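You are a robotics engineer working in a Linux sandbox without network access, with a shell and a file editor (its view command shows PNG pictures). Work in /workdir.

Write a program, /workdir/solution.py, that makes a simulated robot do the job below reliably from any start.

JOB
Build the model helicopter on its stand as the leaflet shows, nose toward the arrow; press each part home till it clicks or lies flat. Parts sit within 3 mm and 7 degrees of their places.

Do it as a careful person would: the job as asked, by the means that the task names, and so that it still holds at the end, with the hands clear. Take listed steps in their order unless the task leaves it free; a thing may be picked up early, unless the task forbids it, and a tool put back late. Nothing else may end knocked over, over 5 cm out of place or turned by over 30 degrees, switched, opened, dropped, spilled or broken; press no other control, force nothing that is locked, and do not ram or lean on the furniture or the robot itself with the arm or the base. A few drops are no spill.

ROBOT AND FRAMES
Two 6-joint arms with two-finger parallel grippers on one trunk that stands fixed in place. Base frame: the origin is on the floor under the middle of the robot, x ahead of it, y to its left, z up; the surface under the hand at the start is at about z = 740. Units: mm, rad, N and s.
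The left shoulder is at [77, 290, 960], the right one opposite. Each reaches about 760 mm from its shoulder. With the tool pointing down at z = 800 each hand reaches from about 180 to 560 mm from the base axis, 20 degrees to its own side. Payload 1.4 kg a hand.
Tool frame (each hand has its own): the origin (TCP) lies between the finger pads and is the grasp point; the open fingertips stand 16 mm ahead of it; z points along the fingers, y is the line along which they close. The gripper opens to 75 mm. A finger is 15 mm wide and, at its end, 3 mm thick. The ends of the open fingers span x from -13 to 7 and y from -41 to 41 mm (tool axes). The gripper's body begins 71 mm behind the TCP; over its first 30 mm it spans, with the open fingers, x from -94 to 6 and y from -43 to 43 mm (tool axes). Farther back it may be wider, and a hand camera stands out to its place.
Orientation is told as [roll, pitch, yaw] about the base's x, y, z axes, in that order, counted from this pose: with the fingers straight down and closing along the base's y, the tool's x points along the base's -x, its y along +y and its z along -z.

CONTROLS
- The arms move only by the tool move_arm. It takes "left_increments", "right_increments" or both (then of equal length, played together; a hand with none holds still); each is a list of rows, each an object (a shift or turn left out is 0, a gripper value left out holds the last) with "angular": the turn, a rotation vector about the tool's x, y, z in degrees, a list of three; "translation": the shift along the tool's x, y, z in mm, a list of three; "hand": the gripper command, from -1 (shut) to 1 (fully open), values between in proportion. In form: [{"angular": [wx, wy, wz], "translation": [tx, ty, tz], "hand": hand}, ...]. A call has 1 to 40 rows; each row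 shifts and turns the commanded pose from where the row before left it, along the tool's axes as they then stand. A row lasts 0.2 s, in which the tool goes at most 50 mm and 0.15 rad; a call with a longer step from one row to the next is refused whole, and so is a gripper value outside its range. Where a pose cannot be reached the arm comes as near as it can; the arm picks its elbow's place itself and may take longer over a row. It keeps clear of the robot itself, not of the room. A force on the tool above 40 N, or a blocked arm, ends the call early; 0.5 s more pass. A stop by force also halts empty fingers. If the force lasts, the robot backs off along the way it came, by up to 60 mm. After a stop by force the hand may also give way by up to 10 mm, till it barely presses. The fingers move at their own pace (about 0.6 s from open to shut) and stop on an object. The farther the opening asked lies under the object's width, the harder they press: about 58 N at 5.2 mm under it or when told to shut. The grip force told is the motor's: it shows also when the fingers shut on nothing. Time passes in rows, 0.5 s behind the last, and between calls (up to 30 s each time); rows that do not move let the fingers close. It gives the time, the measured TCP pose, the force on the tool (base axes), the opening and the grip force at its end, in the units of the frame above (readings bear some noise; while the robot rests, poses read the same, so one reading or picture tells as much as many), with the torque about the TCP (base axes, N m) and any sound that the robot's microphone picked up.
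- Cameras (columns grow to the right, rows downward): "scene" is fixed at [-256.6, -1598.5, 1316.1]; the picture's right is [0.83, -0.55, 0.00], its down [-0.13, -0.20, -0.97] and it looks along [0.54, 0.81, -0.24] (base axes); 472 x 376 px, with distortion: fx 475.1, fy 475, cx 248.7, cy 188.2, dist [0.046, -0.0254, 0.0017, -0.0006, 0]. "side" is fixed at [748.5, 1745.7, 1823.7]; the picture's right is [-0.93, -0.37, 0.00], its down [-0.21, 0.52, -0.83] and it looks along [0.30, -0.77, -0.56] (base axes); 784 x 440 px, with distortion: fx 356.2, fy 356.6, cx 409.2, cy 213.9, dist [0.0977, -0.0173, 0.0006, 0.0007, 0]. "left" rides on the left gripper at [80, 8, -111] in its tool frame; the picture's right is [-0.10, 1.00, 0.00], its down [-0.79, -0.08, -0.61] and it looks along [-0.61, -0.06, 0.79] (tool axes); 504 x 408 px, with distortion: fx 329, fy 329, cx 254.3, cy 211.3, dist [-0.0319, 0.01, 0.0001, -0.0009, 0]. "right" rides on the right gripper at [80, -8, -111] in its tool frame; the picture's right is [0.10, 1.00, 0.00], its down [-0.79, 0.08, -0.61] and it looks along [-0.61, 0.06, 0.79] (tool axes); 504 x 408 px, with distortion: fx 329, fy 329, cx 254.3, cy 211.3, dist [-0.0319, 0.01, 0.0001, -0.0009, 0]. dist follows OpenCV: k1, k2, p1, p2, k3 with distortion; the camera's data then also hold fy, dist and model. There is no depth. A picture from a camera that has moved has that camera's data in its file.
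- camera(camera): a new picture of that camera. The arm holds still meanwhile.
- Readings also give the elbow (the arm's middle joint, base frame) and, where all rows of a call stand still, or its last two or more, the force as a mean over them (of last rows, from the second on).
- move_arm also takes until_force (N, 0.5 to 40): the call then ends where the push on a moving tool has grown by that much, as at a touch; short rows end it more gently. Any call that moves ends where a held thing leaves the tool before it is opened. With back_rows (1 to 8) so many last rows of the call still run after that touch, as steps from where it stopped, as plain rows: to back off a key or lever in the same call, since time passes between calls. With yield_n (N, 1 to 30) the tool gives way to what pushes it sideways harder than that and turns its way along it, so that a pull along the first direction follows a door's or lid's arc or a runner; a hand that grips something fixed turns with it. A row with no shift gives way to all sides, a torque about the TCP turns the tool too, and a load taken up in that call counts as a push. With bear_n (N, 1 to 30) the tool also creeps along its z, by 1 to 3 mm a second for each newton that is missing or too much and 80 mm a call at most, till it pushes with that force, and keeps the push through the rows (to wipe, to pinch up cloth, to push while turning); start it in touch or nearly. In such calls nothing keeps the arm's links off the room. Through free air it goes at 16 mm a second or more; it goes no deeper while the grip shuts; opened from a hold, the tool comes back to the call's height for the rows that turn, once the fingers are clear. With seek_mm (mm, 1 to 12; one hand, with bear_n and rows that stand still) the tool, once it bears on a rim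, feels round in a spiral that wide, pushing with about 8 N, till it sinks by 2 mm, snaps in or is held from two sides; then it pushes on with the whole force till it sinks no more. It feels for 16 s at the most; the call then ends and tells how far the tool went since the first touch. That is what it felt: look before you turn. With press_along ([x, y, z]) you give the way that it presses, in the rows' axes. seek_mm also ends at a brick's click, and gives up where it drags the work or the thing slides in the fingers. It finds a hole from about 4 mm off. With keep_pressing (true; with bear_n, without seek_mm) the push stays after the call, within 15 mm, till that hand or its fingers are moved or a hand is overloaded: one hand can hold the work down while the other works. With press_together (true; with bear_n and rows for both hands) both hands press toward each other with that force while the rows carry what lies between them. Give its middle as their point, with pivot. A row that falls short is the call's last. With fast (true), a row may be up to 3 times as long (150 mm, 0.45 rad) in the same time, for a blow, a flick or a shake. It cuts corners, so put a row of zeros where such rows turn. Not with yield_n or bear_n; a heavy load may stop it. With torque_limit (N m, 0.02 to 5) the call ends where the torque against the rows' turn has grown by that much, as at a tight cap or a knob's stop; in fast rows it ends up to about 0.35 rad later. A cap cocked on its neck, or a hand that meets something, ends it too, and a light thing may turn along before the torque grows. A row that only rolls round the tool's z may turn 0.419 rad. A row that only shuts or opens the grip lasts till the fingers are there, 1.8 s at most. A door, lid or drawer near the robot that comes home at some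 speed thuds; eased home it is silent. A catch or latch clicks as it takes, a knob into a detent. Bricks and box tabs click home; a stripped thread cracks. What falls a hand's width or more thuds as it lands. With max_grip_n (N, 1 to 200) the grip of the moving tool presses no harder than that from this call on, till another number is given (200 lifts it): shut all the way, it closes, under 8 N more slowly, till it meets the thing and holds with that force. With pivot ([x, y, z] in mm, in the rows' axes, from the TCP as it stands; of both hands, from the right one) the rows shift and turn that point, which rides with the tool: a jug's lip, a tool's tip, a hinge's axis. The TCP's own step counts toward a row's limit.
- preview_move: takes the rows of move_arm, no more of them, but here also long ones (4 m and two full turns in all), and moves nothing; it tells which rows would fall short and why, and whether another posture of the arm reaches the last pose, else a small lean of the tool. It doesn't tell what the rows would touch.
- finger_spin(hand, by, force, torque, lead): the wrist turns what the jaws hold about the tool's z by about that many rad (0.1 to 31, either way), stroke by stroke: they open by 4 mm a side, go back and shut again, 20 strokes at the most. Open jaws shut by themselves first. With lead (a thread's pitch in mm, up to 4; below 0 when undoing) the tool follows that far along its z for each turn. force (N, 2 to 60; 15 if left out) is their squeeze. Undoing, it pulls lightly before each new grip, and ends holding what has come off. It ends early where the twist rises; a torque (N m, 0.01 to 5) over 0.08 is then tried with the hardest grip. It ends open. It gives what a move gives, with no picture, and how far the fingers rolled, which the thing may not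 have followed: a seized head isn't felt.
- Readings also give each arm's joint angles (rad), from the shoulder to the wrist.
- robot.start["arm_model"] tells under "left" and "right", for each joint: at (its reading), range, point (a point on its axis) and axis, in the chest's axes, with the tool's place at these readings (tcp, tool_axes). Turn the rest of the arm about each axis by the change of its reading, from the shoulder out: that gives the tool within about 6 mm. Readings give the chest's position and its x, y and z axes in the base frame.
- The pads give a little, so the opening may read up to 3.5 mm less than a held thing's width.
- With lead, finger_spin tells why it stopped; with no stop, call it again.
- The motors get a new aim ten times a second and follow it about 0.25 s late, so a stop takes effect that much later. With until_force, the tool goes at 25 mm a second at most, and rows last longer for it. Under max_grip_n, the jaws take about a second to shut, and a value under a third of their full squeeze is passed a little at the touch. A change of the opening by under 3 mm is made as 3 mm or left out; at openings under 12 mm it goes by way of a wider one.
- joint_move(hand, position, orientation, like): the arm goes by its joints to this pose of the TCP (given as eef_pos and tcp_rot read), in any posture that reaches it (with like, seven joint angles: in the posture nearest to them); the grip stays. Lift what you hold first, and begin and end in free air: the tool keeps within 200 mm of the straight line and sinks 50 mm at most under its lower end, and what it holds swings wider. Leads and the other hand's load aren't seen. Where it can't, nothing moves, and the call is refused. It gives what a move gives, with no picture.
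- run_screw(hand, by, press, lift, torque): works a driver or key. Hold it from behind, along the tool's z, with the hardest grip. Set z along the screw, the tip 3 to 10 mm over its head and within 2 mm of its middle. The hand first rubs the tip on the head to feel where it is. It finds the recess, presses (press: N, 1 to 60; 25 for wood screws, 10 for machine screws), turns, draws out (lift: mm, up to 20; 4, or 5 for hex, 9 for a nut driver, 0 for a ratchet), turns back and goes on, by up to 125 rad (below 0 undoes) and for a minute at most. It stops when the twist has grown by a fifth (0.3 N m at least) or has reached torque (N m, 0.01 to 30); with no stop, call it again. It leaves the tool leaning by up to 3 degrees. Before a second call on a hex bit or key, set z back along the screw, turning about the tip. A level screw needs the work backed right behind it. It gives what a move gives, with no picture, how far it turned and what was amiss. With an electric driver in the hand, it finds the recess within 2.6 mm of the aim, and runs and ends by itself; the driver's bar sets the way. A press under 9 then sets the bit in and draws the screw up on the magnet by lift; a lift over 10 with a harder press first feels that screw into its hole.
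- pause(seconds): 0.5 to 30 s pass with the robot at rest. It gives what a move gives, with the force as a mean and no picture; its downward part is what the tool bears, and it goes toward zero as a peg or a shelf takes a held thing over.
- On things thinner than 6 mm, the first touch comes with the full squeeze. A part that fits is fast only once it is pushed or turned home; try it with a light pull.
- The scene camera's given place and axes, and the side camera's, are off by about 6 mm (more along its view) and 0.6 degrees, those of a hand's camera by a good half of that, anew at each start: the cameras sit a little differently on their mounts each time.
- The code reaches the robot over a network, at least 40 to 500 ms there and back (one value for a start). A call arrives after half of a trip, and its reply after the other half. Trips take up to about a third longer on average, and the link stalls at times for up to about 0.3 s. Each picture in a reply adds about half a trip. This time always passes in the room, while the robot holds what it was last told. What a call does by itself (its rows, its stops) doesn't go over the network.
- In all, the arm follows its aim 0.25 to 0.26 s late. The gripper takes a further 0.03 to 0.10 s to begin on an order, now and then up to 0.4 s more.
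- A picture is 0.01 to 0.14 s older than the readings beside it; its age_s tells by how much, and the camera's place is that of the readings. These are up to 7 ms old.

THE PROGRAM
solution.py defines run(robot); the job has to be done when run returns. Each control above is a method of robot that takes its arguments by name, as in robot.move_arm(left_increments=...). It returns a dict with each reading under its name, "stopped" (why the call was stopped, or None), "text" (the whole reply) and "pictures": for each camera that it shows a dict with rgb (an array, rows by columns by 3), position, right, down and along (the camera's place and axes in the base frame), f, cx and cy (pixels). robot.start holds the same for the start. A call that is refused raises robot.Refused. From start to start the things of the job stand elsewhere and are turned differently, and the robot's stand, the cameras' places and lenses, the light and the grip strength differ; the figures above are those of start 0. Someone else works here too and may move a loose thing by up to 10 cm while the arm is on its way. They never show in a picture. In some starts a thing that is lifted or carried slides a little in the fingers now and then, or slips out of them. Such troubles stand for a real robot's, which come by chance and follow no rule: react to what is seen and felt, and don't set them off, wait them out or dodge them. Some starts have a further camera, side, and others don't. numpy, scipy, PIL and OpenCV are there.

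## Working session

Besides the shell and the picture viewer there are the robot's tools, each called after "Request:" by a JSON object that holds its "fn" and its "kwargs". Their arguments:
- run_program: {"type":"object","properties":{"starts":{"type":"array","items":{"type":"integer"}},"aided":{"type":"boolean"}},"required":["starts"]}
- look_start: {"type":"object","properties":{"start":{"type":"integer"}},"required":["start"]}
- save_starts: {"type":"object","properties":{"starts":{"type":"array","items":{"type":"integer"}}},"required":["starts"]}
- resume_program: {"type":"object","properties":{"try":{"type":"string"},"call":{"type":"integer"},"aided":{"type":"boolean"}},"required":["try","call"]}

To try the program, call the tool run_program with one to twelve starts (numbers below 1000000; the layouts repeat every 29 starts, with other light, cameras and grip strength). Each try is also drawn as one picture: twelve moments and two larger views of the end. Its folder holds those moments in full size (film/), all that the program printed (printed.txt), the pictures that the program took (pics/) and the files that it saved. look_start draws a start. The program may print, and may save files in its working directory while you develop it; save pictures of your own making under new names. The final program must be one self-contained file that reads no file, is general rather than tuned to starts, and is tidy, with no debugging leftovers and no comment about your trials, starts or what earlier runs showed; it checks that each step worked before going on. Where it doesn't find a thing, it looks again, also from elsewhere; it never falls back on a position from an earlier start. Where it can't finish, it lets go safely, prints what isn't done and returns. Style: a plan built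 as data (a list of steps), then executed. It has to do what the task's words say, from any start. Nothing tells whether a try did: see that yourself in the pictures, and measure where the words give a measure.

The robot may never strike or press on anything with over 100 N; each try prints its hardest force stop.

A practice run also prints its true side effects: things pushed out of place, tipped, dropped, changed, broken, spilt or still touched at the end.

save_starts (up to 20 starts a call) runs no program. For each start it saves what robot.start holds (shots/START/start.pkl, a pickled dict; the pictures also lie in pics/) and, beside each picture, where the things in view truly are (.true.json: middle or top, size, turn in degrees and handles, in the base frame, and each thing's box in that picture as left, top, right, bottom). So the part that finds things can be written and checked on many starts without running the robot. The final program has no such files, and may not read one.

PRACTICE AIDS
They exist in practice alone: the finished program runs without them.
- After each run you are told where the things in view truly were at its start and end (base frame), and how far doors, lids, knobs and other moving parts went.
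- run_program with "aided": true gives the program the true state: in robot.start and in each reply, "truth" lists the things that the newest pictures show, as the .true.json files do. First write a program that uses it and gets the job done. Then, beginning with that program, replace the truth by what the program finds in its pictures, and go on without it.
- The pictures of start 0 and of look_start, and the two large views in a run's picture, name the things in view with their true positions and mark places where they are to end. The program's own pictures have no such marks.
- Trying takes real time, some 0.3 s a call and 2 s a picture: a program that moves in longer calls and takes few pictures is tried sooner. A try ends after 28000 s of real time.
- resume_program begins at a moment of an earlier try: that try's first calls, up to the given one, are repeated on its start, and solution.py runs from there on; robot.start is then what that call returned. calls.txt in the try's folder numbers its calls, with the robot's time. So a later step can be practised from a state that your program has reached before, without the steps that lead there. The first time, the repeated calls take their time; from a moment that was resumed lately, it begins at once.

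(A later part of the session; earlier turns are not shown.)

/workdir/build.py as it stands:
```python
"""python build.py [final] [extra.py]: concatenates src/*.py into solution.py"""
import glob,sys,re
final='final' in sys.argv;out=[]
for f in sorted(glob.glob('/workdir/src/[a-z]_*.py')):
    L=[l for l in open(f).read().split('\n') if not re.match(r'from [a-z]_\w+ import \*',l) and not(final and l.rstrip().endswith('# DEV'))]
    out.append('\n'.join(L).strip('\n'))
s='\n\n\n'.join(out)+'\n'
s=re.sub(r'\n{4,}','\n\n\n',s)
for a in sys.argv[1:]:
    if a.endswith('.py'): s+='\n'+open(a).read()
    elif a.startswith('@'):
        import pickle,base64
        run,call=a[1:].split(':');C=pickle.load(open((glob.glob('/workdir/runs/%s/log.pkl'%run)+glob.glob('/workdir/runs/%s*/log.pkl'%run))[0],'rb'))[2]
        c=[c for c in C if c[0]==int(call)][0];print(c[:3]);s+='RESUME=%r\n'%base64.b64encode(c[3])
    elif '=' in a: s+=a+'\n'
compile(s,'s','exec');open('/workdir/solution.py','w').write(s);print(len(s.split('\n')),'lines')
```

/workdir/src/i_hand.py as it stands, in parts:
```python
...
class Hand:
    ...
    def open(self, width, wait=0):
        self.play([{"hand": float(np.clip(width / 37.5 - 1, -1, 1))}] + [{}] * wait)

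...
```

View /workdir/v/f152c.png

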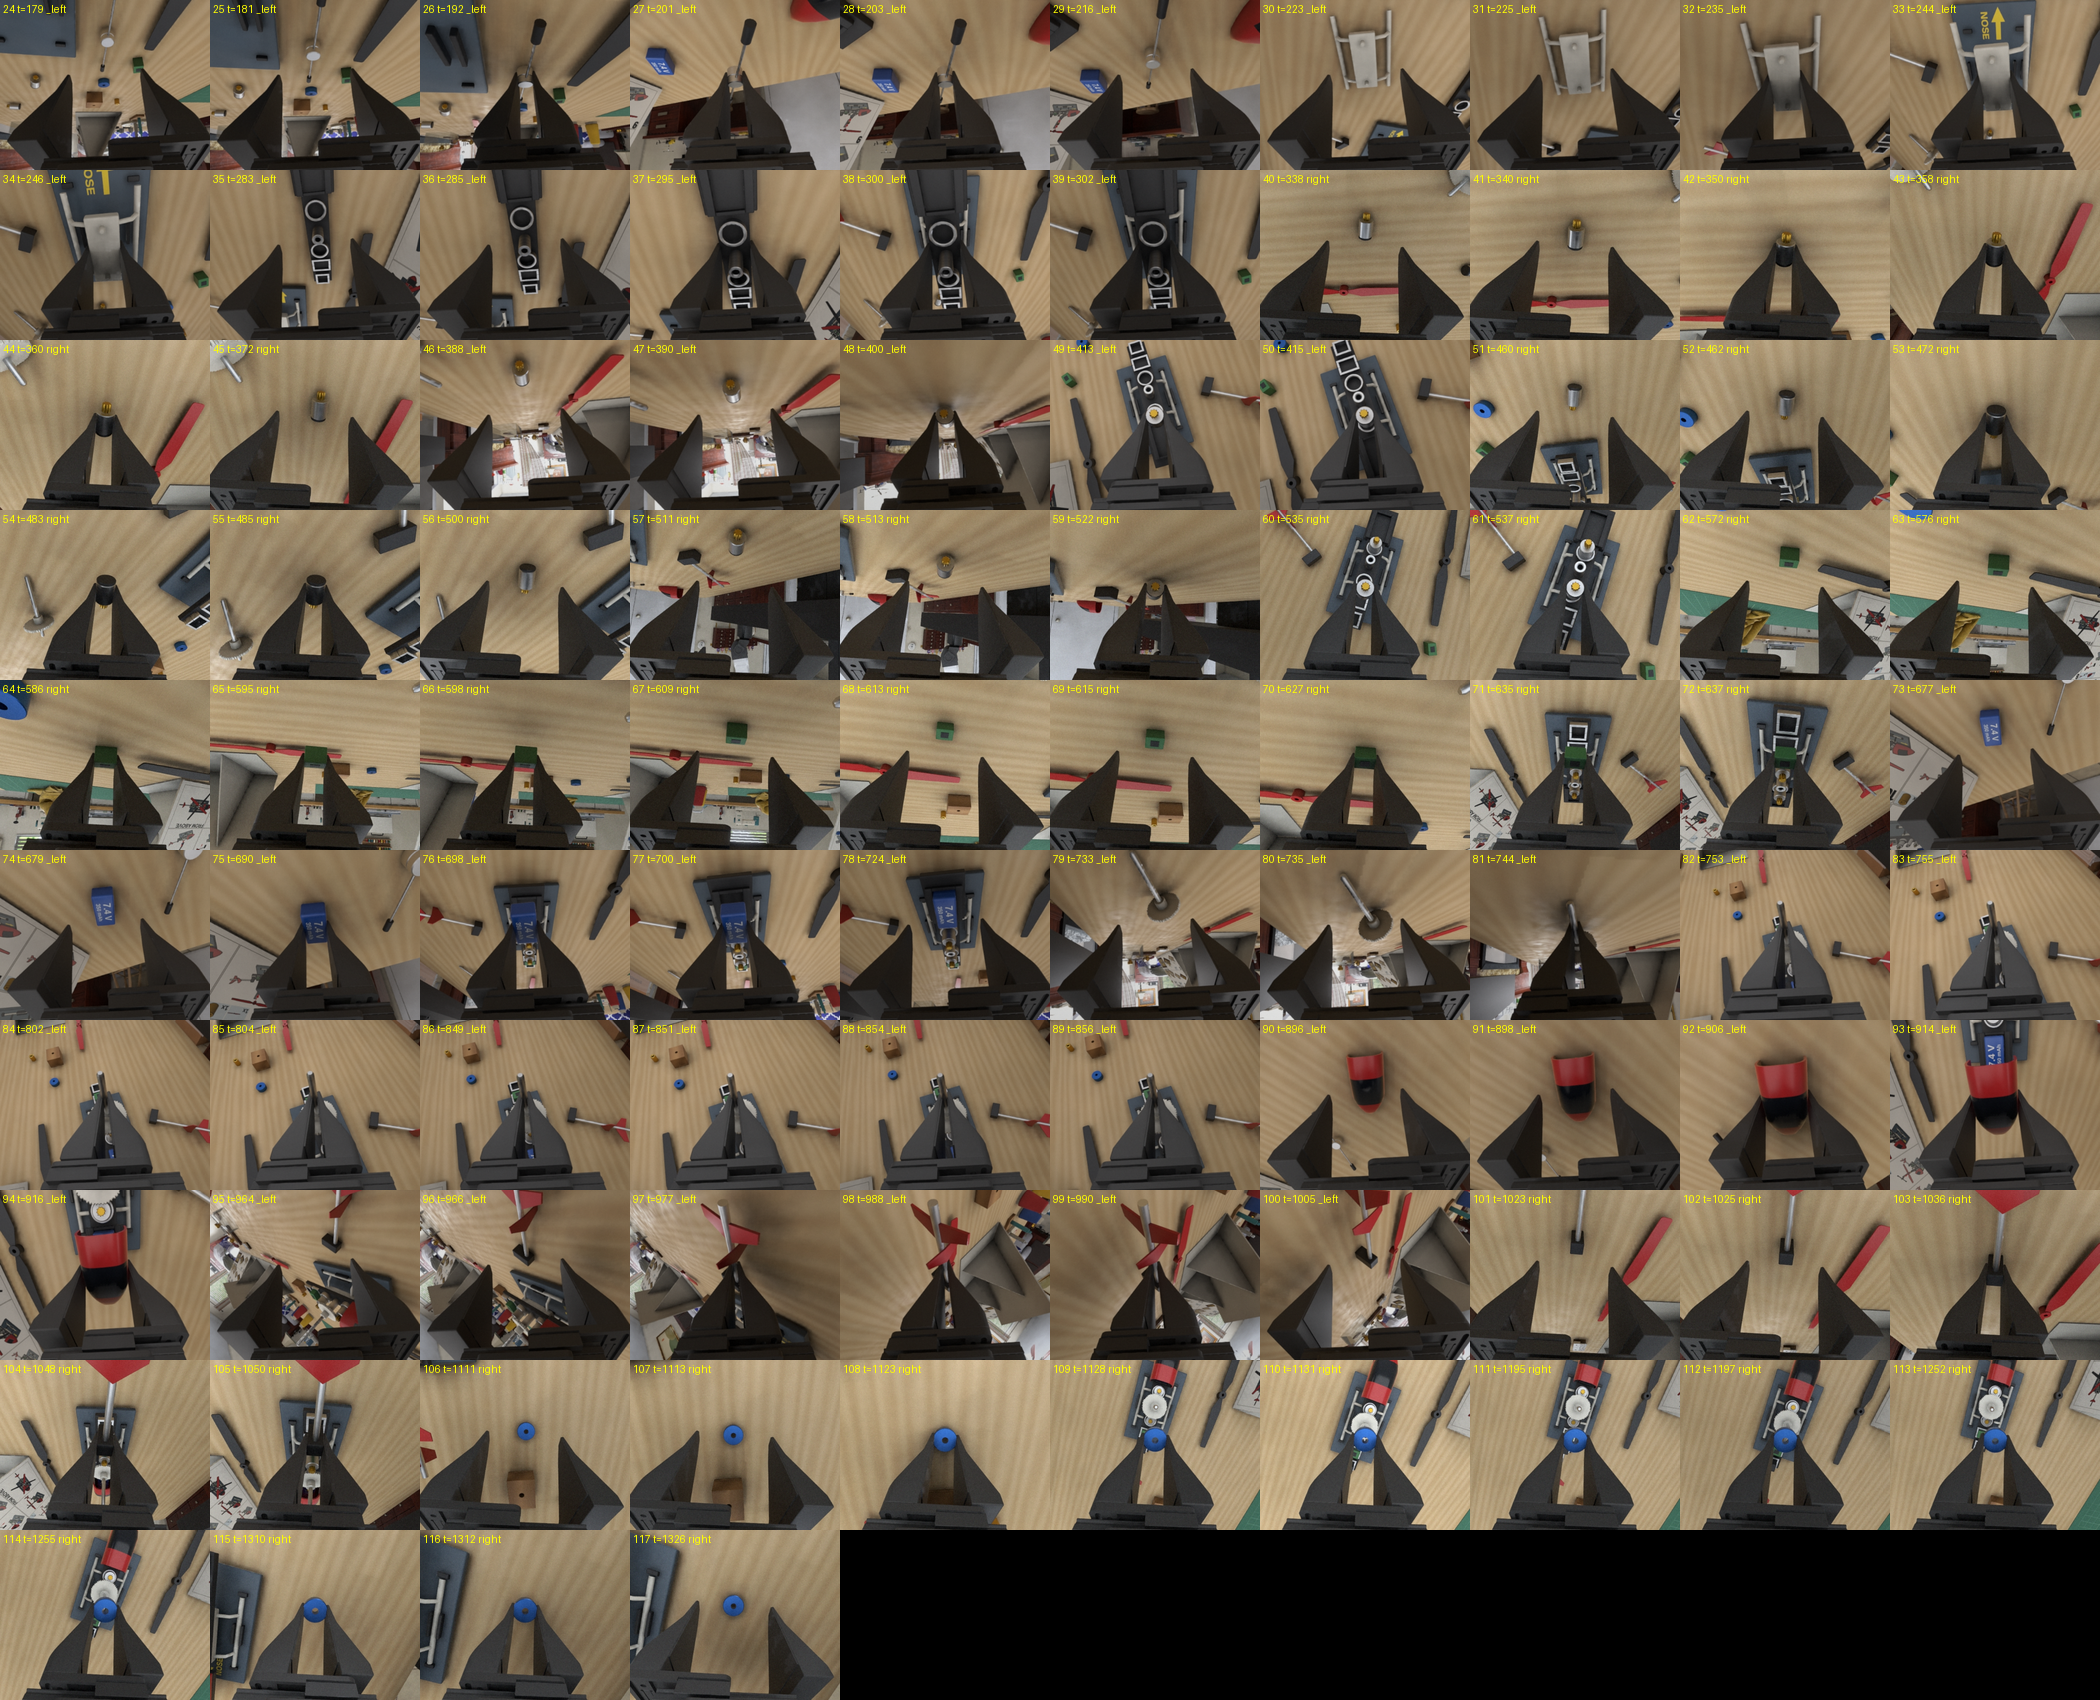

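```bash
cd /workdir && sed -n 140,300p src/i_hand.py; python - <<'E'
rows=[l.split() for l in open('runs/049_start152/calls.txt')]
rows=[(int(r[0]),float(r[1]),r[3]) for r in rows if r and r[0].isdigit()]
out=[];prev=None
for n,t,k in rows:
    if 240<t<1260:
        if k=='camera': out.append('\n[%d %.0f]'%(n,t))
        else: out.append('%.1f'%(t-prev))
    prev=t
s=' '.join(out)
for line in s.split('\n'):
    if len(line.split())>16: print(line)
E
```

```text
                            + [low + 0.4 * norm((place - end)[:2]) - 4 for end, _, low in ends])
                cost += (max(0, wanted - self.gap(q, opening)) / 3) ** 2
                cost += (max(0, floor - points[:, 2].min()) / 10) ** 2
                cost += 0.2 * max(0, world.crowding(points) - crowding)
                cost += np.maximum(0, least_leeway - leeway(self.side, q)) ** 2 @ (20, 20, 20, 20, 20, 20, 1000)
            return (cost, corners) if cost < best[0] else best

        best = np.inf, []
        for height, inward in product(np.arange(world.safe_height, TABLE + 260, 35), (0.1, 0.6, 1.3)):
            if best[0] > 0.1 + (height - world.safe_height) / 400:
                corners = np.array([self.raised(q, height, inward) for q in (self.q, goal)])
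                best = cheaper(best, corners, (height - world.safe_height) / 400)
        first = best[0]  # DEV
        for _ in range(150):
            if best[0] > 1.2:
                change = dice.normal(size=(2, 6)) * (0.15, 0.15, 0.15, 0.25, 0.25, 0.5) * dice.random((2, 1))
                best = cheaper(best, within_limits(best[1] + change), 0.5)
        if first > 1.2: log("route cost", first, best[0])  # DEV
        return list(postures(best[1]))

    def untangle(self):
        """Brings an arm that has got into another posture than the planned ones back to its parking place."""
        T = forward(self.side, PARKED)
        angles = Rotation.from_matrix(T[:3, :3] @ FINGERS_DOWN).as_euler("xyz")
        log("untangle")  # DEV
        for _ in range(6):
            with suppress(Trouble):
                return self.call(self.robot.joint_move, hand=self.side, position=T[:3, 3].tolist(),
                                 orientation=angles.tolist(), like=np.insert(PARKED, 2, 0).tolist())
        raise Trouble("the %s arm finds no way back to its usual posture" % self.side)

    def travel(self, T, opening=None):
        """Goes through free air to a tool pose; the empty fingers take an opening."""
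        goal, opening = self.posture(T), self.opening if self.held or opening is None else opening
        if opening < self.opening - 3:
            self.open(opening)
        for near in (12, 25, 25):
            if self.tangled:
                self.untangle()
            direct = norm(self.miss(T)) < near and np.abs(goal - self.q).max() < near / 80
            self.follow([goal] if direct else self.route(goal, self.opening), 20 if direct else 45)
            there = not self.stopped and (direct or norm(self.miss(T)) < 5)
            if there or self.stopped:
                break
        if not there:
            self.world.blocked.append((self.side, T))
            raise Trouble("the %s hand cannot get to where it is needed" % self.side)
        if opening > self.opening + 3:
            self.open(opening)

    def beside(self, T):
        """A tool pose a little above and beside another, from which the camera sees another background."""
        q = self.posture(T)
        q = self.raised(q, self.outline(q, self.opening)[:, 2].min() + 30, 0.4)
        aside = max((q + (turn, 0, 0, 0, 0, 0) for turn in (-0.05, 0.05)), key=lambda q: self.gap(q, self.opening))
        return self.cal.tool(self.side, aside)

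    def stages(self, T):
        """The poses on the way down to a tool pose: first one above all loose parts, if there is room."""
        q = self.raised(self.posture(T), TABLE + 58, 0.1)
        high = self.cal.tool(self.side, q)
        return [high, T] if high[2, 3] > T[2, 3] + 12 and self.gap(q, self.widest(T) or 25) > 8 else [T]

    def widest(self, T):
        """The widest opening, for the best view, that leaves room round the fingers at a tool pose."""
        return next((opening for opening in (75, 55, 40) if self.world.gap(gripper(opening), T, 7) >= 7
                     and hull_points(T, opening)[:, 2].min() > TABLE + 7), None)

    def retreat(self):
        """Draws the open hand off a part and opens it wide for a look."""
        self.line(backed(self.T, HOVER))
        if (self.widest(self.T) or 0) > self.opening + 3:
            self.open(self.widest(self.T))

    def park(self):
        if not self.parked:
            self.travel(self.cal.tool(self.side, PARKED))
            self.parked = True

    def open(self, width, wait=0):
        self.play([{"hand": float(np.clip(width / 37.5 - 1, -1, 1))}] + [{}] * wait)

    def shut(self):
        self.play([{"hand": -1.0}], max_grip_n=GRIP_FORCE)

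    def release(self, margin):
        """Lets go of the held part; one that can roll first comes to rest between the fingers."""
        held, self.held = self.held, None
        if held.kind.folds == ROUND and abs((self.T @ inv(held.grip))[2, 2]) < 0.7:
            self.open(held.width + 5, wait=10)
        self.open(held.width + margin)

    def picture(self):
        """A picture from the hand at rest; the hand's readings are brought into line with the camera's."""
        for _ in range(4):
            data = self.robot.camera(camera=self.side)["pictures"][self.side]
            picture = Picture(data, self.side, self.opening, self.table, self.held)
            if norm((forward(self.side, picture.q) - forward(self.side, self.q - self.bias))[:3, 3]) < 1.8:
                break
            log("moving")  # DEV
            self.note(self.robot.pause(seconds=0.5))
        self.bias, self.aim, self.q = self.bias + picture.q - self.q, self.aim + picture.q - self.q, picture.q
        picture.number = len(SHOTS); SHOTS.append(dict(truth=self.robot.truth, data=dict(data), side=self.side, opening=self.opening, table=self.table, time=CLOCK[0])); keep(SHOTS)  # DEV
        return picture

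    def give(self, force):
        """How far the soft joints must be aimed beyond their readings for the held part's foot to push with a force."""
        T, points, axes = chain(self.side, self.q)
        foot = T @ inv(self.held.grip) if self.held else T
        return np.cross(axes, foot[:3, 3] - points) @ force / STIFFNESS

    def lower(self, tool, floor, steer=True):
        """Goes down toward a tool pose in short steps, till the load bears or the hand is this high over the pose."""
        for _ in range(30):
            if self.force[2] > TOUCH or -self.miss(tool)[2] < floor:
                break
            if steer and self.force[2] < 1:
                self.aim = self.q
            level = min(self.cal.tool(self.side, q)[2, 3] for q in (self.q, self.aim)) - 2.8
            self.follow([self.posture(lifted(tool, level - tool[2, 3]))], 3, self.aim)

    def lean(self, T, force, pace=4.0):
        """Aims at a tool pose and, beyond it, at a push with a force."""
        self.follow([self.posture(T) + self.give(force)], pace, self.aim)

    def bear(self, force):
        """Brings the downward push up to a force, and eases any push to the side."""
        self.follow([self.aim + self.give((self.force - force * UP) * (0.4, 0.4, 1))], 5.0, self.aim, 3)

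    def drag(self, T):
        """Slides what the hand holds over the table, till the tool is near a pose or meets more than friction."""
        for _ in range(8):
            pull = 0.7 * (self.posture(T) - self.q) + self.give(0.5 * self.force[2] * UP)
            self.follow([self.aim + pull], 4.0, self.aim)
            log("drag", self.miss(T), self.force)  # DEV
            if norm(self.miss(T)[:2]) < 5 or norm(self.force) > 18:
                break
        self.relax()

    def relax(self):
        """Brings the arm's aim back to where the tool is, so that it no longer pushes."""
        for _ in range(3):
            self.follow([self.q], 8.0, self.aim)
            if self.force[2] < 2.5:
                break
SHOTS = []  # DEV
def keep(shots):  # DEV
    with open("rgb%03d.pkl" % ((len(shots) - 1) // 50 * 50), "ab") as f: pickle.dump([shots[-1]["data"].pop("rgb")], f)  # DEV
[110 246] 1.8 1.2 1.1 1.4 1.4 1.2 1.2 1.1 1.4 2.0 2.0 2.2 1.1 1.6 2.0 2.0 2.6 1.0 1.6 1.0 4.3 1.2 
[148 302] 1.6 1.3 1.4 1.4 1.2 1.2 2.3 1.6 2.2 2.2 2.8 0.9 1.6 1.0 9.0 4.4 
[209 415] 1.6 1.3 1.4 1.4 1.2 1.2 1.1 2.0 2.2 2.6 1.8 2.5 2.6 3.6 1.3 1.6 1.2 7.5 6.7 
[273 537] 1.6 1.4 1.2 1.2 1.2 1.1 2.0 2.2 2.8 1.2 1.5 2.6 3.0 1.0 1.6 1.1 7.5 1.2 
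[337 637] 1.8 1.2 1.4 1.2 1.2 1.2 1.1 1.2 2.2 1.4 2.0 2.4 2.9 1.3 1.6 1.2 7.3 7.0 
[372 700] 2.0 1.4 1.3 1.2 1.4 2.0 2.2 1.5 1.2 2.6 1.6 1.9 1.0 1.6 1.0 
[405 755] 1.8 1.4 1.1 1.2 1.4 1.2 1.4 1.3 1.2 1.4 1.2 3.0 1.5 1.4 1.2 1.6 2.3 2.6 2.2 2.8 2.2 1.2 1.4 1.1 1.2 1.2 1.2 2.2 2.1 
[437 804] 2.1 1.4 1.2 1.2 1.1 1.2 1.2 1.2 1.2 1.1 1.2 3.0 1.6 1.2 1.5 2.6 2.6 2.6 2.6 1.8 1.2 1.1 1.2 1.2 1.2 1.1 2.2 2.1 
[472 856] 1.7 1.4 1.1 1.2 1.2 1.2 1.2 1.3 1.4 1.2 1.2 1.2 2.7 1.4 1.2 1.6 2.6 2.7 3.8 1.0 1.6 1.2 5.2 
[510 916] 1.8 1.2 1.1 1.2 1.4 1.2 1.2 1.1 1.2 1.2 1.2 2.6 1.3 1.2 1.8 2.2 2.0 2.8 2.1 4.2 1.4 1.0 1.5 1.0 7.9 1.2 
[588 1050] 1.6 1.4 1.1 1.2 1.2 1.2 1.1 2.0 2.2 2.2 2.2 2.4 1.9 1.8 1.2 2.2 1.7 2.0 2.2 2.2 2.1 2.0 4.2 1.4 1.0 1.5 1.2 9.1 1.8 1.2 
[635 1131] 1.6 1.4 1.4 1.1 1.2 1.4 1.4 1.4 1.1 1.2 1.2 1.2 1.2 1.1 1.2 1.2 1.2 1.2 1.1 1.2 1.2 1.2 1.1 1.2 1.2 1.2 1.2 1.1 1.2 1.2 2.6 2.0 2.1 2.6 2.6 2.4 4.9 1.4 3.8 1.8 1.2 
[679 1197] 1.7 1.6 1.4 1.2 1.3 1.4 1.4 1.6 1.4 1.3 1.4 1.4 1.4 1.1 1.4 1.2 1.2 1.1 1.2 1.2 1.2 1.2 1.1 2.8 1.6 2.4 2.8 2.3 4.4 1.4 3.8 1.8 1.2 
```

```bash
cd /workdir && grep -h "heard" runs/*/log.txt | sed 's/^[ 0-9.]*//' | sed 's/[0-9.]\+/N/g' | sort | uniq -c | sort -rn | head -20; for f in $(grep -l "pop" runs/*/log.txt); do echo $f $(grep -c pop $f); done
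```

```text
    711 > heard: snap
      6 > heard: pop
      5 > heard: thud
      1 > heard: snap, snap, snap
      1 > heard: pop, pop, pop
runs/022_start2/log.txt 1
runs/023_start3/log.txt 1
runs/023_start6/log.txt 2
runs/038_start51/log.txt 1
runs/042_start61/log.txt 1
runs/043_start71/log.txt 1
```

```bash
cd /workdir && for r in 022_start2 023_start3 023_start6 038_start51 042_start61 043_start71; do echo "=== $r"; n=$(grep -n "heard: pop" runs/$r/log.txt | head -1 | cut -d: -f1); head -$n runs/$r/log.txt | grep "==" | tail -1 | cut -c1-120; sed -n "$((n-5)),$((n+5))p" runs/$r/log.txt | cut -c1-150; done; grep -l "snap, snap" runs/*/log.txt
```

```text
=== 022_start2
 1830 == lower rotor l+52w16
 1854 press 12 [-3.4  4.4  0.7] [-15.4  12.5  14.7] h 15.39 F [ 5.2 -3.1  2.7]
 1860 press 17 [-4.8  6.6  1.3] [-22.5  19.9  -0.2] h 2.57 F [ 8.2 -5.4 10.9]
 1864    > stopped in row 17 (left hand): the arm was blocked
 1864 press 22 [-1.5  1.6  1.5] [-3.9  4.6  9. ] h 9.0 F [ 3.6 -4.2 -1.4]
 1875 press 27 [-4.6  5.9  2.7] [-21.4  22.9  -6.6] h -1.19 F [ 7.1 -5.6 21.8]
 1877    > heard: pop, pop, pop
 1877    > stopped in row 4 (left hand): the arm was blocked
 1877 press 32 [-0.9 -0.4  2. ] [-2.8  3.9 12.8] h 14.74 F [-3.9  1.2  7.6]
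 1878 relaxed [-2.6  2.   2.2] [-11.1  10.2   6.7] h 6.86 F [ 0.4 -0.6  0.6]
 1882    model [-0.2 -0.2 -0.4  1.6 -0.6  2.4] q 0.4 1779
 1882    locate main shaft [ 0.2 -0.3  0.   0.  -0.5  0.5] q 0.4 164
=== 023_start3
  292 == motor r+59w17
  314 press 7 [ 0.4 -2.1  0.2] [0.9 2.1 1.4] h 2.52 F [-2.3 -5.7  4.6]
  318 press 12 [ 1.2 -1.8  0.4] [ 0.4  1.2 -1.3] h 1.79 F [-3.1 -6.4 12.4]
  320    > heard: snap
  320 press 17 [ 0.9 -1.6  1. ] [-0.5  0.5 -3.5] h 0.85 F [-4.  -7.1 17.5]
  324 relaxed [-0.2 -3.   1.1] [1.4 2.8 1.6] h 1.59 F [-4.8 -7.6  0.1]
  326    > heard: pop
  328    model [-0.  -0.   0.1 -1.2 -0.4  1.4] q 0.64 340
  328    locate motor [ 0.7 -1.8  0.1 -2.9 -0.7  1.6] q 0.53 95
  328 RESULT motor [ 0.7 -1.8 -0.  -2.9 -0.7  1.6] q 0.64 0.53
  328 CHECK 156
  328 == motor l+40w18 l-50w18
=== 023_start6
  615 == receiver r+40w15
  666 press 7 [ 1.5 -0.8 -0. ] [ 2.3 -0.7 -0.2] h 1.41 F [-5.6 -4.   6.4]
  669 press 12 [ 0.9 -1.9  0.1] [ 1.2 -0.3 -2.5] h 0.77 F [-4.5 -1.6 13.1]
  671    > heard: snap
  671 press 17 [-0.  -2.3  0. ] [ 0.  -0.8 -4.4] h 0.07 F [-6.3 -3.9 18. ]
  676 relaxed [ 1.  -1.2 -0.2] [ 3.  -0.7  1.5] h 1.51 F [-4.3 -3.1 -0.2]
  676    > heard: pop
  679 moving
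  680    model [-0.   0.2  0.5  1.6  1.4  2.9] q 0.64 686
  680    locate receiver [-1.1 -0.1 -0.5 -0.4 -0.8  0.5] q 0.62 87
  680 RESULT receiver [-1.1 -0.1 -0.5 -0.4 -0.8  0.5] q 0.64 0.62
  680 CHECK 359
=== 038_start51
  740 == receiver r-15w15
  764 land [-0.2  0.2  0.1] [0.5 0.9 1.2] h 1.92 F [ 0.6 -0.4  3. ]
  769 press 8 [ 0.2  0.2 -0.1] [ 0.2 -1.  -1. ] h 1.04 F [ 0.2 -0.1  8.1]
  772    > heard: snap
  772 press 13 [ 0.3 -0.3 -0. ] [-1.5 -1.8 -3.5] h -0.27 F [-0.6 -0.7 12.8]
  775 relaxed [-0.4  0.2 -0.1] [-0.3  0.4  0.4] h 0.39 F [-1.  -1.  -0.1]
  778    > heard: pop
  778    model [ 0.2 -0.3 -0.7 -1.8 -0.4  0.2] q 0.69 1996
  778    locate receiver [-0.1  1.6  1.  -1.9  2.8  1.8] q 0.71 106
  778 RESULT receiver [-0.1  1.6  1.  -1.9  2.8  1.8] q 0.69 0.71
  778 refit
  778 CHECK 363
=== 042_start61
  357 == motor r-50w17
  388 press 8 [-0.6 -0.   0.2] [ 0.6 -1.8 -2.1] h 0.29 F [0.  0.2 9.6]
  390 press 13 [-0.7 -0.2  0.1] [ 0.4 -1.4 -3.3] h -0.2 F [ 2.5  0.7 12.6]
  393 press 18 [-0.9 -0.5  0. ] [ 1.3 -2.3 -5. ] h -0.64 F [ 0.9  0.5 17.2]
  395    > heard: snap
  395 press 23 [-0.3 -1.4  0.3] [ 1.6 -3.3 -7. ] h -1.27 F [-2.   0.1 23.1]
  399    > heard: pop
  401 relaxed [-0.2  0.2  0.2] [ 1.1 -0.8  1.4] h 1.56 F [-0.2 -0.7  0.8]
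  406    model [-0.1  0.3  0.2  0.8  0.6 -0.2] q 0.77 1468
  406    locate motor [-1.2  0.1 -0.1  0.8 -0.3 -0.7] q 0.85 68
  406 RESULT motor [-1.2  0.1 -0.   0.8 -0.3 -0.7] q 0.77 0.85 68
  406 refit
=== 043_start71
  476 == motor l-50w17
  500 slide [-0.5  1.2  0.2] [1.1 0.9 0.3] h 0.86 F [-2.6  4.6  2.3]
  505 press 8 [-1.2  1.5 -0.2] [-0.3  0.8 -2.6] h -0.71 F [-0.6  1.3  7.6]
  508    > heard: snap
  508 press 13 [-1.6  1.1 -0.2] [-0.4  2.  -5.6] h -2.27 F [ 0.3 -0.5 13.2]
  511 relaxed [-1.4  2.   0. ] [ 1.3  1.1 -1.2] h -0.77 F [-1.6  3.5  1.5]
  514    > heard: pop
  515    model [-0.1 -0.3  0.6 -0.9  0.7  0.2] q 0.65 1216
  515    locate motor [ 0.2 -0.5  0.3 -0.3  0.6 -0.1] q 0.79 69
  515 RESULT motor [ 0.2 -0.5  0.  -0.3  0.6 -0.1] q 0.65 0.79 69
  515 refit
  515 CHECK 238
runs/022_start2/log.txt
```

```bash
cd /workdir && python build.py STEPS=9 && grep -n "^STEPS" solution.py
```

```text
2567 lines
2533:STEPS, RESUME, CHECKS, CALLS = 14, None, [], [0]  # DEV
2566:STEPS=9
```

Request:
{"fn": "run_program", "kwargs": {"starts": [152]}}

```text
start 152: the program ran to its end; ended at 1219 s after 686 calls; force stops 0; side effects: none; picture: runs/050_start152/film.png
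truly, at the start (base frame, mm): building stand middle [475.0, 40.0, 749.0], turned -90.0 degrees; flight battery middle [572.0, 435.0, 749.0], turned 61.0 degrees; swashplate middle [584.0, -139.0, 746.0], turned 14.0 degrees; lower rotor middle [621.0, 115.0, 747.0], turned -88.0 degrees; rotor spacer middle [645.0, -260.0, 749.0], turned 28.0 degrees; upper rotor middle [473.0, -372.0, 747.0], turned 85.0 degrees; landing gear middle [361.0, 261.0, 757.0], turned 111.0 degrees; helicopter frame middle [547.0, 256.0, 758.0], turned -83.0 degrees; motor middle [450.0, -135.0, 749.0], turned 74.0 degrees; motor middle [343.0, -314.0, 749.0], turned 169.0 degrees; main shaft middle [280.0, -181.0, 756.0], turned -152.0 degrees; receiver middle [628.0, -61.0, 749.0], turned 19.0 degrees; tail boom middle [324.0, 77.0, 757.0], turned 147.0 degrees; canopy middle [355.0, 409.0, 761.0], turned -140.0 degrees; flybar middle [565.0, -6.0, 749.0], turned -86.0 degrees; shaft block middle [572.0, -230.0, 755.0], turned -90.0 degrees
truly, at the end (base frame, mm): building stand middle [475.0, 40.0, 749.0], turned -90.0 degrees; flight battery middle [476.0, 114.0, 797.0], turned -90.0 degrees; swashplate middle [584.0, -139.0, 746.0], turned 14.0 degrees; lower rotor middle [621.0, 115.0, 747.0], turned -88.0 degrees; rotor spacer middle [645.0, -260.0, 749.0], turned 28.0 degrees; upper rotor middle [473.0, -372.0, 747.0], turned 85.0 degrees; landing gear middle [475.0, 40.0, 769.0], turned 90.0 degrees; helicopter frame middle [475.0, 45.0, 798.0], turned -90.0 degrees; motor middle [475.0, 11.0, 806.0], turned -165.0 degrees; motor middle [475.0, 69.0, 806.0], turned 90.0 degrees; main shaft middle [475.0, 40.0, 846.0], turned -30.0 degrees; receiver middle [475.0,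 -20.0, 797.0], turned 90.0 degrees; tail boom middle [474.0, -105.0, 813.0], turned -90.0 degrees; canopy middle [475.0, 132.0, 810.0], turned -90.0 degrees; flybar middle [473.0, 422.0, 749.0], turned 59.0 degrees; dust cover middle [265.0, -700.0, 779.0], turned -90.0 degrees
Not done: fit the swashplate; fit the lower rotor; fit the spacer; fit the upper rotor; fit the flybar
248 MB, cpu 100, time 1219, calls 686, pictures 118
```

```bash
cd /workdir && cp old/final_049.py solution.py && grep -n "heard\|==" runs/050_start152/log.txt | cut -c1-110; awk '/== main shaft/{f=1} /== canopy/{f=0} f' runs/050_start152/log.txt | cut -c1-150 | head -90
```

```text
18:  138 == flybar l+29w15 l+29w15 l+14w15 l+14w15
23:  190 == flybar l+30w14 l+14w15 l+14w15
27:  212 == landing gear l+0w29 l+0w29
32:  233 == landing gear l+0w29
41:  260    > heard: snap
45:  267 == frame l+0w32 l+0w32
50:  288 == frame l+0w31
57:  310    > heard: snap
61:  316 == motor r+0w18 r+0w18 l+45w18 l-45w18
66:  342 == motor r+0w17 l+45w18 l-45w18
70:  364 == motor l+45w18 l-45w18
75:  396 == motor l-45w17
85:  429    > heard: snap
89:  436 == motor r+0w18 r+0w18 l+45w18 l-45w18
94:  465 == motor r+0w17 l+45w18 l-45w18
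98:  486 == motor l+45w18 l-45w18
103:  516 == motor l-45w17
112:  547    > heard: snap
116:  554 == receiver r+35w21 r+35w21 r+10w21 r+10w21
121:  585 == receiver r+34w21 r+10w21 r+10w21
125:  607 == receiver r+10w21 r+10w21
130:  626 == receiver r+9w21
139:  650    > heard: snap
143:  656 == battery l+14w23 l+14w23
148:  685 == battery l+15w23
165:  719 == main shaft l+39s18w5 l-65w5
170:  742 == main shaft l-65w4
186:  796 == main shaft l-64w4
202:  842 == main shaft l-64w4
218:  891 == main shaft l+39w4 l+50w5 l-54w5
222:  922 == main shaft l+50w5 l-54w5
227:  942 == main shaft l-54w4
238:  985 == main shaft l-54w4
241:  989 == main shaft l-54w4
244:  996 == main shaft l-54w4
253: 1029    > heard: snap
257: 1036 == canopy l-10w46 l-10w46
262: 1056 == canopy l-9w46
271: 1087    > heard: snap
275: 1095 == tail boom l+47/t-44w5 l+52/t45w5 r+10w15 r+10w15
280: 1117 == tail boom l+51/t44w4 r+10w15 r+10w15
284: 1142 == tail boom r+10w15 r+10w15
289: 1175 == tail boom r+9w15
299: 1206    > heard: snap
  719 == main shaft l+39s18w5 l-65w5
  739 down [ 0.4 -0.7 -0.4] None [-0.8  1.6  0.6]
  740 shut [ 1.6  0.1 -0.8] width 4.7 5.4 [-0.2  0.4  0.3]
  740 grip [ 0.   0.3 -0.   1.1  0.  -1.1] q 0.54 74 [(np.float64(0.54), 74), (np.float64(0.53), 78)]
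  742 CHECK 403
  742 == main shaft l-65w4
  751    held q 0.6 0.59 76 [ 0.1 -0.1 -0.1 -2.5 -0.1  3.2]
  751    model [ 0.1  0.1 -0.3 -0.8  0.8 -0.3] q 0.88 118
  751    locate frame [-0.  -0.  -0.1  0.2  0.   0.1] q 0.92 54
  759 land [ 0.   0.3 -0.1] [-0.8 -0.1 18.3] h 18.38 F [-2.3 -0.6  0.4]
  766 low [ 0.1  0.4 -0.2] [-0.5 -0.1  6.8] h 7.42 F [-2.2  0.4  2.5]
  769 low [ 0.5 -0.7 -0.4] [-0.8  1.6  2.8] h 4.69 F [ 0.2 -1.1  7.5]
  770 slide [ 0.9 -1.1 -0.6] [-1.3  2.2  2.1] h 3.94 F [-0.9 -1.5  7.2]
  773 press 8 [ 1.1 -1.6 -0.9] [-1.2  1.5  0.7] h 3.25 F [ 2.6 -0.8 10.1]
  775 press 13 [ 1.5 -2.8 -1.1] [-0.6  2.6 -2.3] h 0.67 F [ 1.2 -1.5 11.8]
  778 press 18 [ 1.4 -3.6 -1. ] [-0.8  3.2 -5.8] h -1.37 F [ 1.3 -1.5 17.6]
  781 press 23 [ 1.5 -3.9 -1.2] [-1.8  3.5 -7.9] h -2.29 F [ 1.6 -1.9 22.3]
  783 press 28 [ 2.  -4.  -1.3] [ -3.3   3.9 -11.1] h -4.36 F [ 0.5 -1.  27. ]
  786 press 32 [ 2.4 -4.2 -1.3] [ -5.3   4.5 -17.2] h -9.63 F [ 1.4 -1.  30.1]
  792 relaxed [ 1.4 -2.  -1.3] [0.2 0.6 3.3] h 3.51 F [-0.7  0.6  0.8]
  796 CHECK 432
  796 == main shaft l-64w4
  800    held q 0.61 0.55 76 [ 0.1  0.1  0.1 -2.4 -0.1  3. ]
  800    model [ 0.1  0.1 -0.2 -0.8  1.  -0.3] q 0.88 109
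  800    locate frame [-0.  -0.  -0.1  0.2  0.   0. ] q 0.94 47
  808 land [0.1 0.3 0. ] [-0.3 -0.7 19. ] h 19.19 F [-1.4 -0.2  0.7]
  814 low [0.5 0.3 0.1] [-0.4 -1.7  6.7] h 7.35 F [-2.2  0.6  2.7]
  817 low [ 1.4 -1.6 -0.2] [-1.1  0.5  1.6] h 3.4 F [ 0.3 -0.8  7.3]
  818 low [ 2.3 -2.6 -0.6] [-1.6  1.  -0.3] h 1.55 F [-2.7 -1.   7.5]
  818 slide [ 2.3 -2.6 -0.6] [-1.6  1.  -0.3] h 1.55 F [-2.7 -1.   7.5]
  822 press 8 [ 2.8 -2.7 -1.2] [-3.   0.3 -1. ] h 0.91 F [0.9 0.3 7.8]
  824 press 13 [ 2.8 -2.9 -1.1] [-2.8  0.9 -3. ] h 0.14 F [ 1.2 -0.5 12.5]
  827 press 18 [ 2.6 -3.3 -1.2] [-2.5  1.3 -5.4] h -0.87 F [ 2.7 -0.1 18.3]
  829 press 23 [ 2.6 -3.5 -1. ] [-2.3  3.  -7.7] h -2.11 F [ 0.4 -0.7 22.4]
  832 press 28 [ 2.8 -4.1 -1.3] [ -4.3   3.6 -11.3] h -4.64 F [ 0.5 -0.8 26.7]
  838 relaxed [ 2.1 -3.  -1.4] [-1.5  0.2  1.9] h 1.89 F [-2.  -0.3 -0.5]
  842 CHECK 459
  842 == main shaft l-64w4
  846    held q 0.6 0.61 76 [-0.1 -2.8 -0.4  0.2 -0.1  2.8]
  846    model [ 0.1  0.1 -0.2 -1.   1.  -0.3] q 0.87 105
  846    locate frame [-0.  -0.  -0.1  0.2  0.   0. ] q 0.94 44
  854 land [-0.1  0.2 -0.1] [-0.7 -0.5 18. ] h 18.01 F [ 1.4  0.1 -0.1]
  861 low [0.  0.3 0.1] [-0.3 -0.6  7.2] h 8.0 F [-2.   0.4  3. ]
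  864 low [ 0.1 -1.   0.1] [-1.3  1.6  3.6] h 5.51 F [-0.8 -1.4  7.6]
  865 slide [ 0.2 -1.6  0.1] [-1.1  1.8  2.4] h 4.41 F [-0.5 -2.2  7.9]
  868 press 8 [ 0.1 -2.   0.3] [-0.5  1.2  2.3] h 3.72 F [ 1.1 -1.2  5.8]
  871 press 13 [ 0.4 -3.3  0. ] [-0.9  2.2 -2.7] h 0.6 F [ 1.6 -0.8 13.3]
  874 press 18 [ 0.5 -3.4 -0.1] [-1.3  2.2 -4.5] h -0.05 F [ 0.4 -0.7 17.8]
  876 press 23 [ 0.9 -3.6 -0.1] [-3.2  3.1 -7.5] h -1.93 F [ 1.8 -0.7 22.3]
  879 press 28 [ 1.1 -3.8 -0.1] [ -3.6   3.7 -10.4] h -3.52 F [ 0.  -1.7 27.4]
  881 press 32 [ 1.6 -4.  -0.1] [ -5.8   3.7 -16.1] h -8.57 F [ 2.9 -1.2 30.2]
  888 relaxed [ 0.5 -2.5  0.5] [-0.4 -0.   3.3] h 3.42 F [-0.6 -0.2  0.4]
  891 CHECK 488
  891 == main shaft l+39w4 l+50w5 l-54w5
  905    held q 0.48 0.62 74 [ 0.  -3.1 -1.   0.1 -0.1  2.9]
  915 set down [-1.3  4.2 -0.5] None [ 0.6 -0.2 -0. ]
  922 CHECK 506
  922 == main shaft l+50w5 l-54w5
  939 down [ 0.3  0.1 -0.8] None [-1.1  1.4  0.5]
  940 shut [ 0.1  0.6 -0.4] width 4.8 5.4 [ 0.2 -0.7  0.4]
  940 grip [-0.1 -0.2 -0.   1.2  0.1 -1.2] q 0.54 133 [(np.float64(0.54), 133), (np.float64(0.58), 132)]
  942 CHECK 521
  942 == main shaft l-54w4
  953    held q 0.48 0.6 134 [ 0.3 -1.3 -0.3 -1.8 -0.1  4.1]
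  953    model [ 0.1  0.1 -0.1 -0.4  0.8 -0.2] q 0.8 309
  953    locate frame [-0.   0.  -0.2  0.2  0.1  0. ] q 0.84 94
  960 land [ 0.   0.3 -0. ] [-0.6 -0.7 18.7] h 18.74 F [ 0.5 -0.1 -0.3]
  972 low [-0.3  0.4 -0. ] [ 0.2 -0.9 -2.2] h -1.68 F [-2.4  1.1  2.1]
  972 slide [-0.3  0.4 -0. ] [ 0.2 -0.9 -2.2] h -1.68 F [-2.4  1.1  2.1]
  976 press 8 [-0.1  0.1  0.1] [-1.2  0.4 -5.7] h -3.52 F [1.  0.1 8.8]
  979 press 13 [-0.  -0.2  0.1] [-1.1  1.2 -7.9] h -4.85 F [ 0.4  0.5 12.1]
  982 relaxed [-0.5  0.7  0.1] [-0.9 -1.  -1.9] h -1.7 F [-1.4  0.2  0.8]
  985 CHECK 546
  985 == main shaft l-54w4
  989    held q 0.47 0.52 132 [ 0.1 -0.1 -0.2 -3.  -0.1  4.6]
  989 CHECK 550
  989 == main shaft l-54w4
  996    held q 0.52 0.46 131 [-0.1  7.4  0.5 -5.8  0.  -0.9]
  996 CHECK 556
  996 == main shaft l-54w4
 1000    held q 0.44 0.49 135 [ 0.1 -1.7 -0.3 -0.7 -0.1  2.5]
 1000    model [ 0.1  0.1 -0.2 -0.3  0.7 -0.2] q 0.82 307
 1000    locate frame [-0.   0.  -0.2  0.1  0.1  0.1] q 0.81 95
 1008 land [-0.3  0.2 -0.2] [-0.1 -0.2 16.9] h 16.94 F [-0.6 -0.1  0.1]
 1019 low [-0.3  0.9 -0.1] [-0.1 -1.7 -0.6] h 0.16 F [-2.3  1.4  2.9]
 1019 slide [-0.3  0.9 -0.1] [-0.1 -1.7 -0.6] h 0.16 F [-2.3  1.4  2.9]
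 1023 press 8 [-0.   0.8 -0.4] [-1.  -0.4 -3.8] h -1.8 F [0.7 0.4 8.2]
 1026 press 13 [ 0.1  0.6 -0.3] [-1.8  1.  -5.7] h -2.71 F [ 0.9  0.  12.1]
 1029    > heard: snap
 1029 press 18 [ 0.1  0.3 -0.1] [-2.   1.3 -9.2] h -4.89 F [ 2.2 -0.3 17.2]
```

```bash
cd /workdir && cat dev/ck.py | head -60; cat src/z_dev.py; ls runs/050_start152 | head -40
```

```text
"""helpers to open checkpoints offline"""
import sys,glob
sys.path.insert(0,'/workdir/src');sys.path.insert(0,'/workdir/dev')
from z_dev import *
import z_dev
def checks(run): return pickle.load(open((glob.glob('/workdir/runs/%s/log.pkl'%run)+glob.glob('/workdir/runs/%s*/log.pkl'%run))[0],'rb'))
def at(run,call):
    c=[c for c in checks(run)[2] if c[0]==call][-1];return upgrade(restore(c[3],None)[0])
def pic(s,held=None): return Picture(s['data'],s['side'],s['opening'],s['table'],held)
from k_job import *  # DEV
STEPS, RESUME, CHECKS, CALLS = 14, None, [], [0]  # DEV
import io, base64, zlib  # DEV
class Counter:  # DEV
    def __init__(self, robot): self.r, self.start, self.Refused = robot, robot.start, robot.Refused  # DEV
    def __getattr__(self, name):  # DEV
        def call(**a):  # DEV
            CALLS[0] += 1  # DEV
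            reply = getattr(self.r, name)(**a); self.truth = reply.get("truth")  # DEV
            return reply  # DEV
        return call  # DEV
def checkpoint(builder):  # DEV
    names = {id(k): n for n, k in globals().items() if isinstance(k, Kind) or n in ("Builder", "World", "Calibration", "Thing", "Landmark", "Sight", "Hand", "Held", "Fitted")}; names.update({id(s): i for i, s in enumerate(PLAN)})  # DEV
    class P(pickle.Pickler):  # DEV
        def persistent_id(self, o): return "robot" if isinstance(o, Counter) else names.get(id(o))  # DEV
    builder.__dict__.pop("survey", None); f = io.BytesIO(); P(f).dump((builder, CALLS[0], CLOCK[0]))  # DEV
    CHECKS.append((CALLS[0], len(builder.world.fitted), bool(builder.holder()), zlib.compress(f.getvalue()))); log("CHECK", CALLS[0])  # DEV
def restore(blob, robot):  # DEV
    class U(pickle.Unpickler):  # DEV
        def persistent_load(self, n): return robot if n == "robot" else PLAN[n] if isinstance(n, int) else globals()[n]  # DEV
    return U(io.BytesIO(zlib.decompress(blob))).load()  # DEV
def begin(robot):  # DEV
    OUT[0] = open("log.txt", "w")  # DEV
    if not RESUME: return Builder(robot)  # DEV
    builder, CALLS[0], CLOCK[0] = restore(base64.b64decode(RESUME), robot); builder.survey = lambda: None  # DEV
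    return upgrade(builder)  # DEV
def upgrade(b):  # DEV
    for k, v in dict(dice=np.random.default_rng(0), sought_in_vain=set(), unchecked=[]).items(): b.__dict__.setdefault(k, v)  # DEV
    b.world.__dict__.setdefault("blocked", [])  # DEV
    for p, s in zip(b.world.fitted, PLAN): p.__dict__.setdefault("step", s)  # DEV
    for h in b.hands.values(): h.__dict__.setdefault("tangled", False)  # DEV
    return b  # DEV
def finish():  # DEV
    pickle.dump((SHOTS, EVENTS, CHECKS), open("log.pkl", "wb")); print("%d MB, cpu %.0f, time %.0f, calls %d, pictures %d" % (__import__("resource").getrusage(0).ru_maxrss // 1024, time.process_time(), CLOCK[0], CALLS[0], len(SHOTS)))  # DEV
calls.txt
film
film.png
log.pkl
log.txt
pics
printed.txt
rgb000.pkl
rgb050.pkl
rgb100.pkl
solution.py
```

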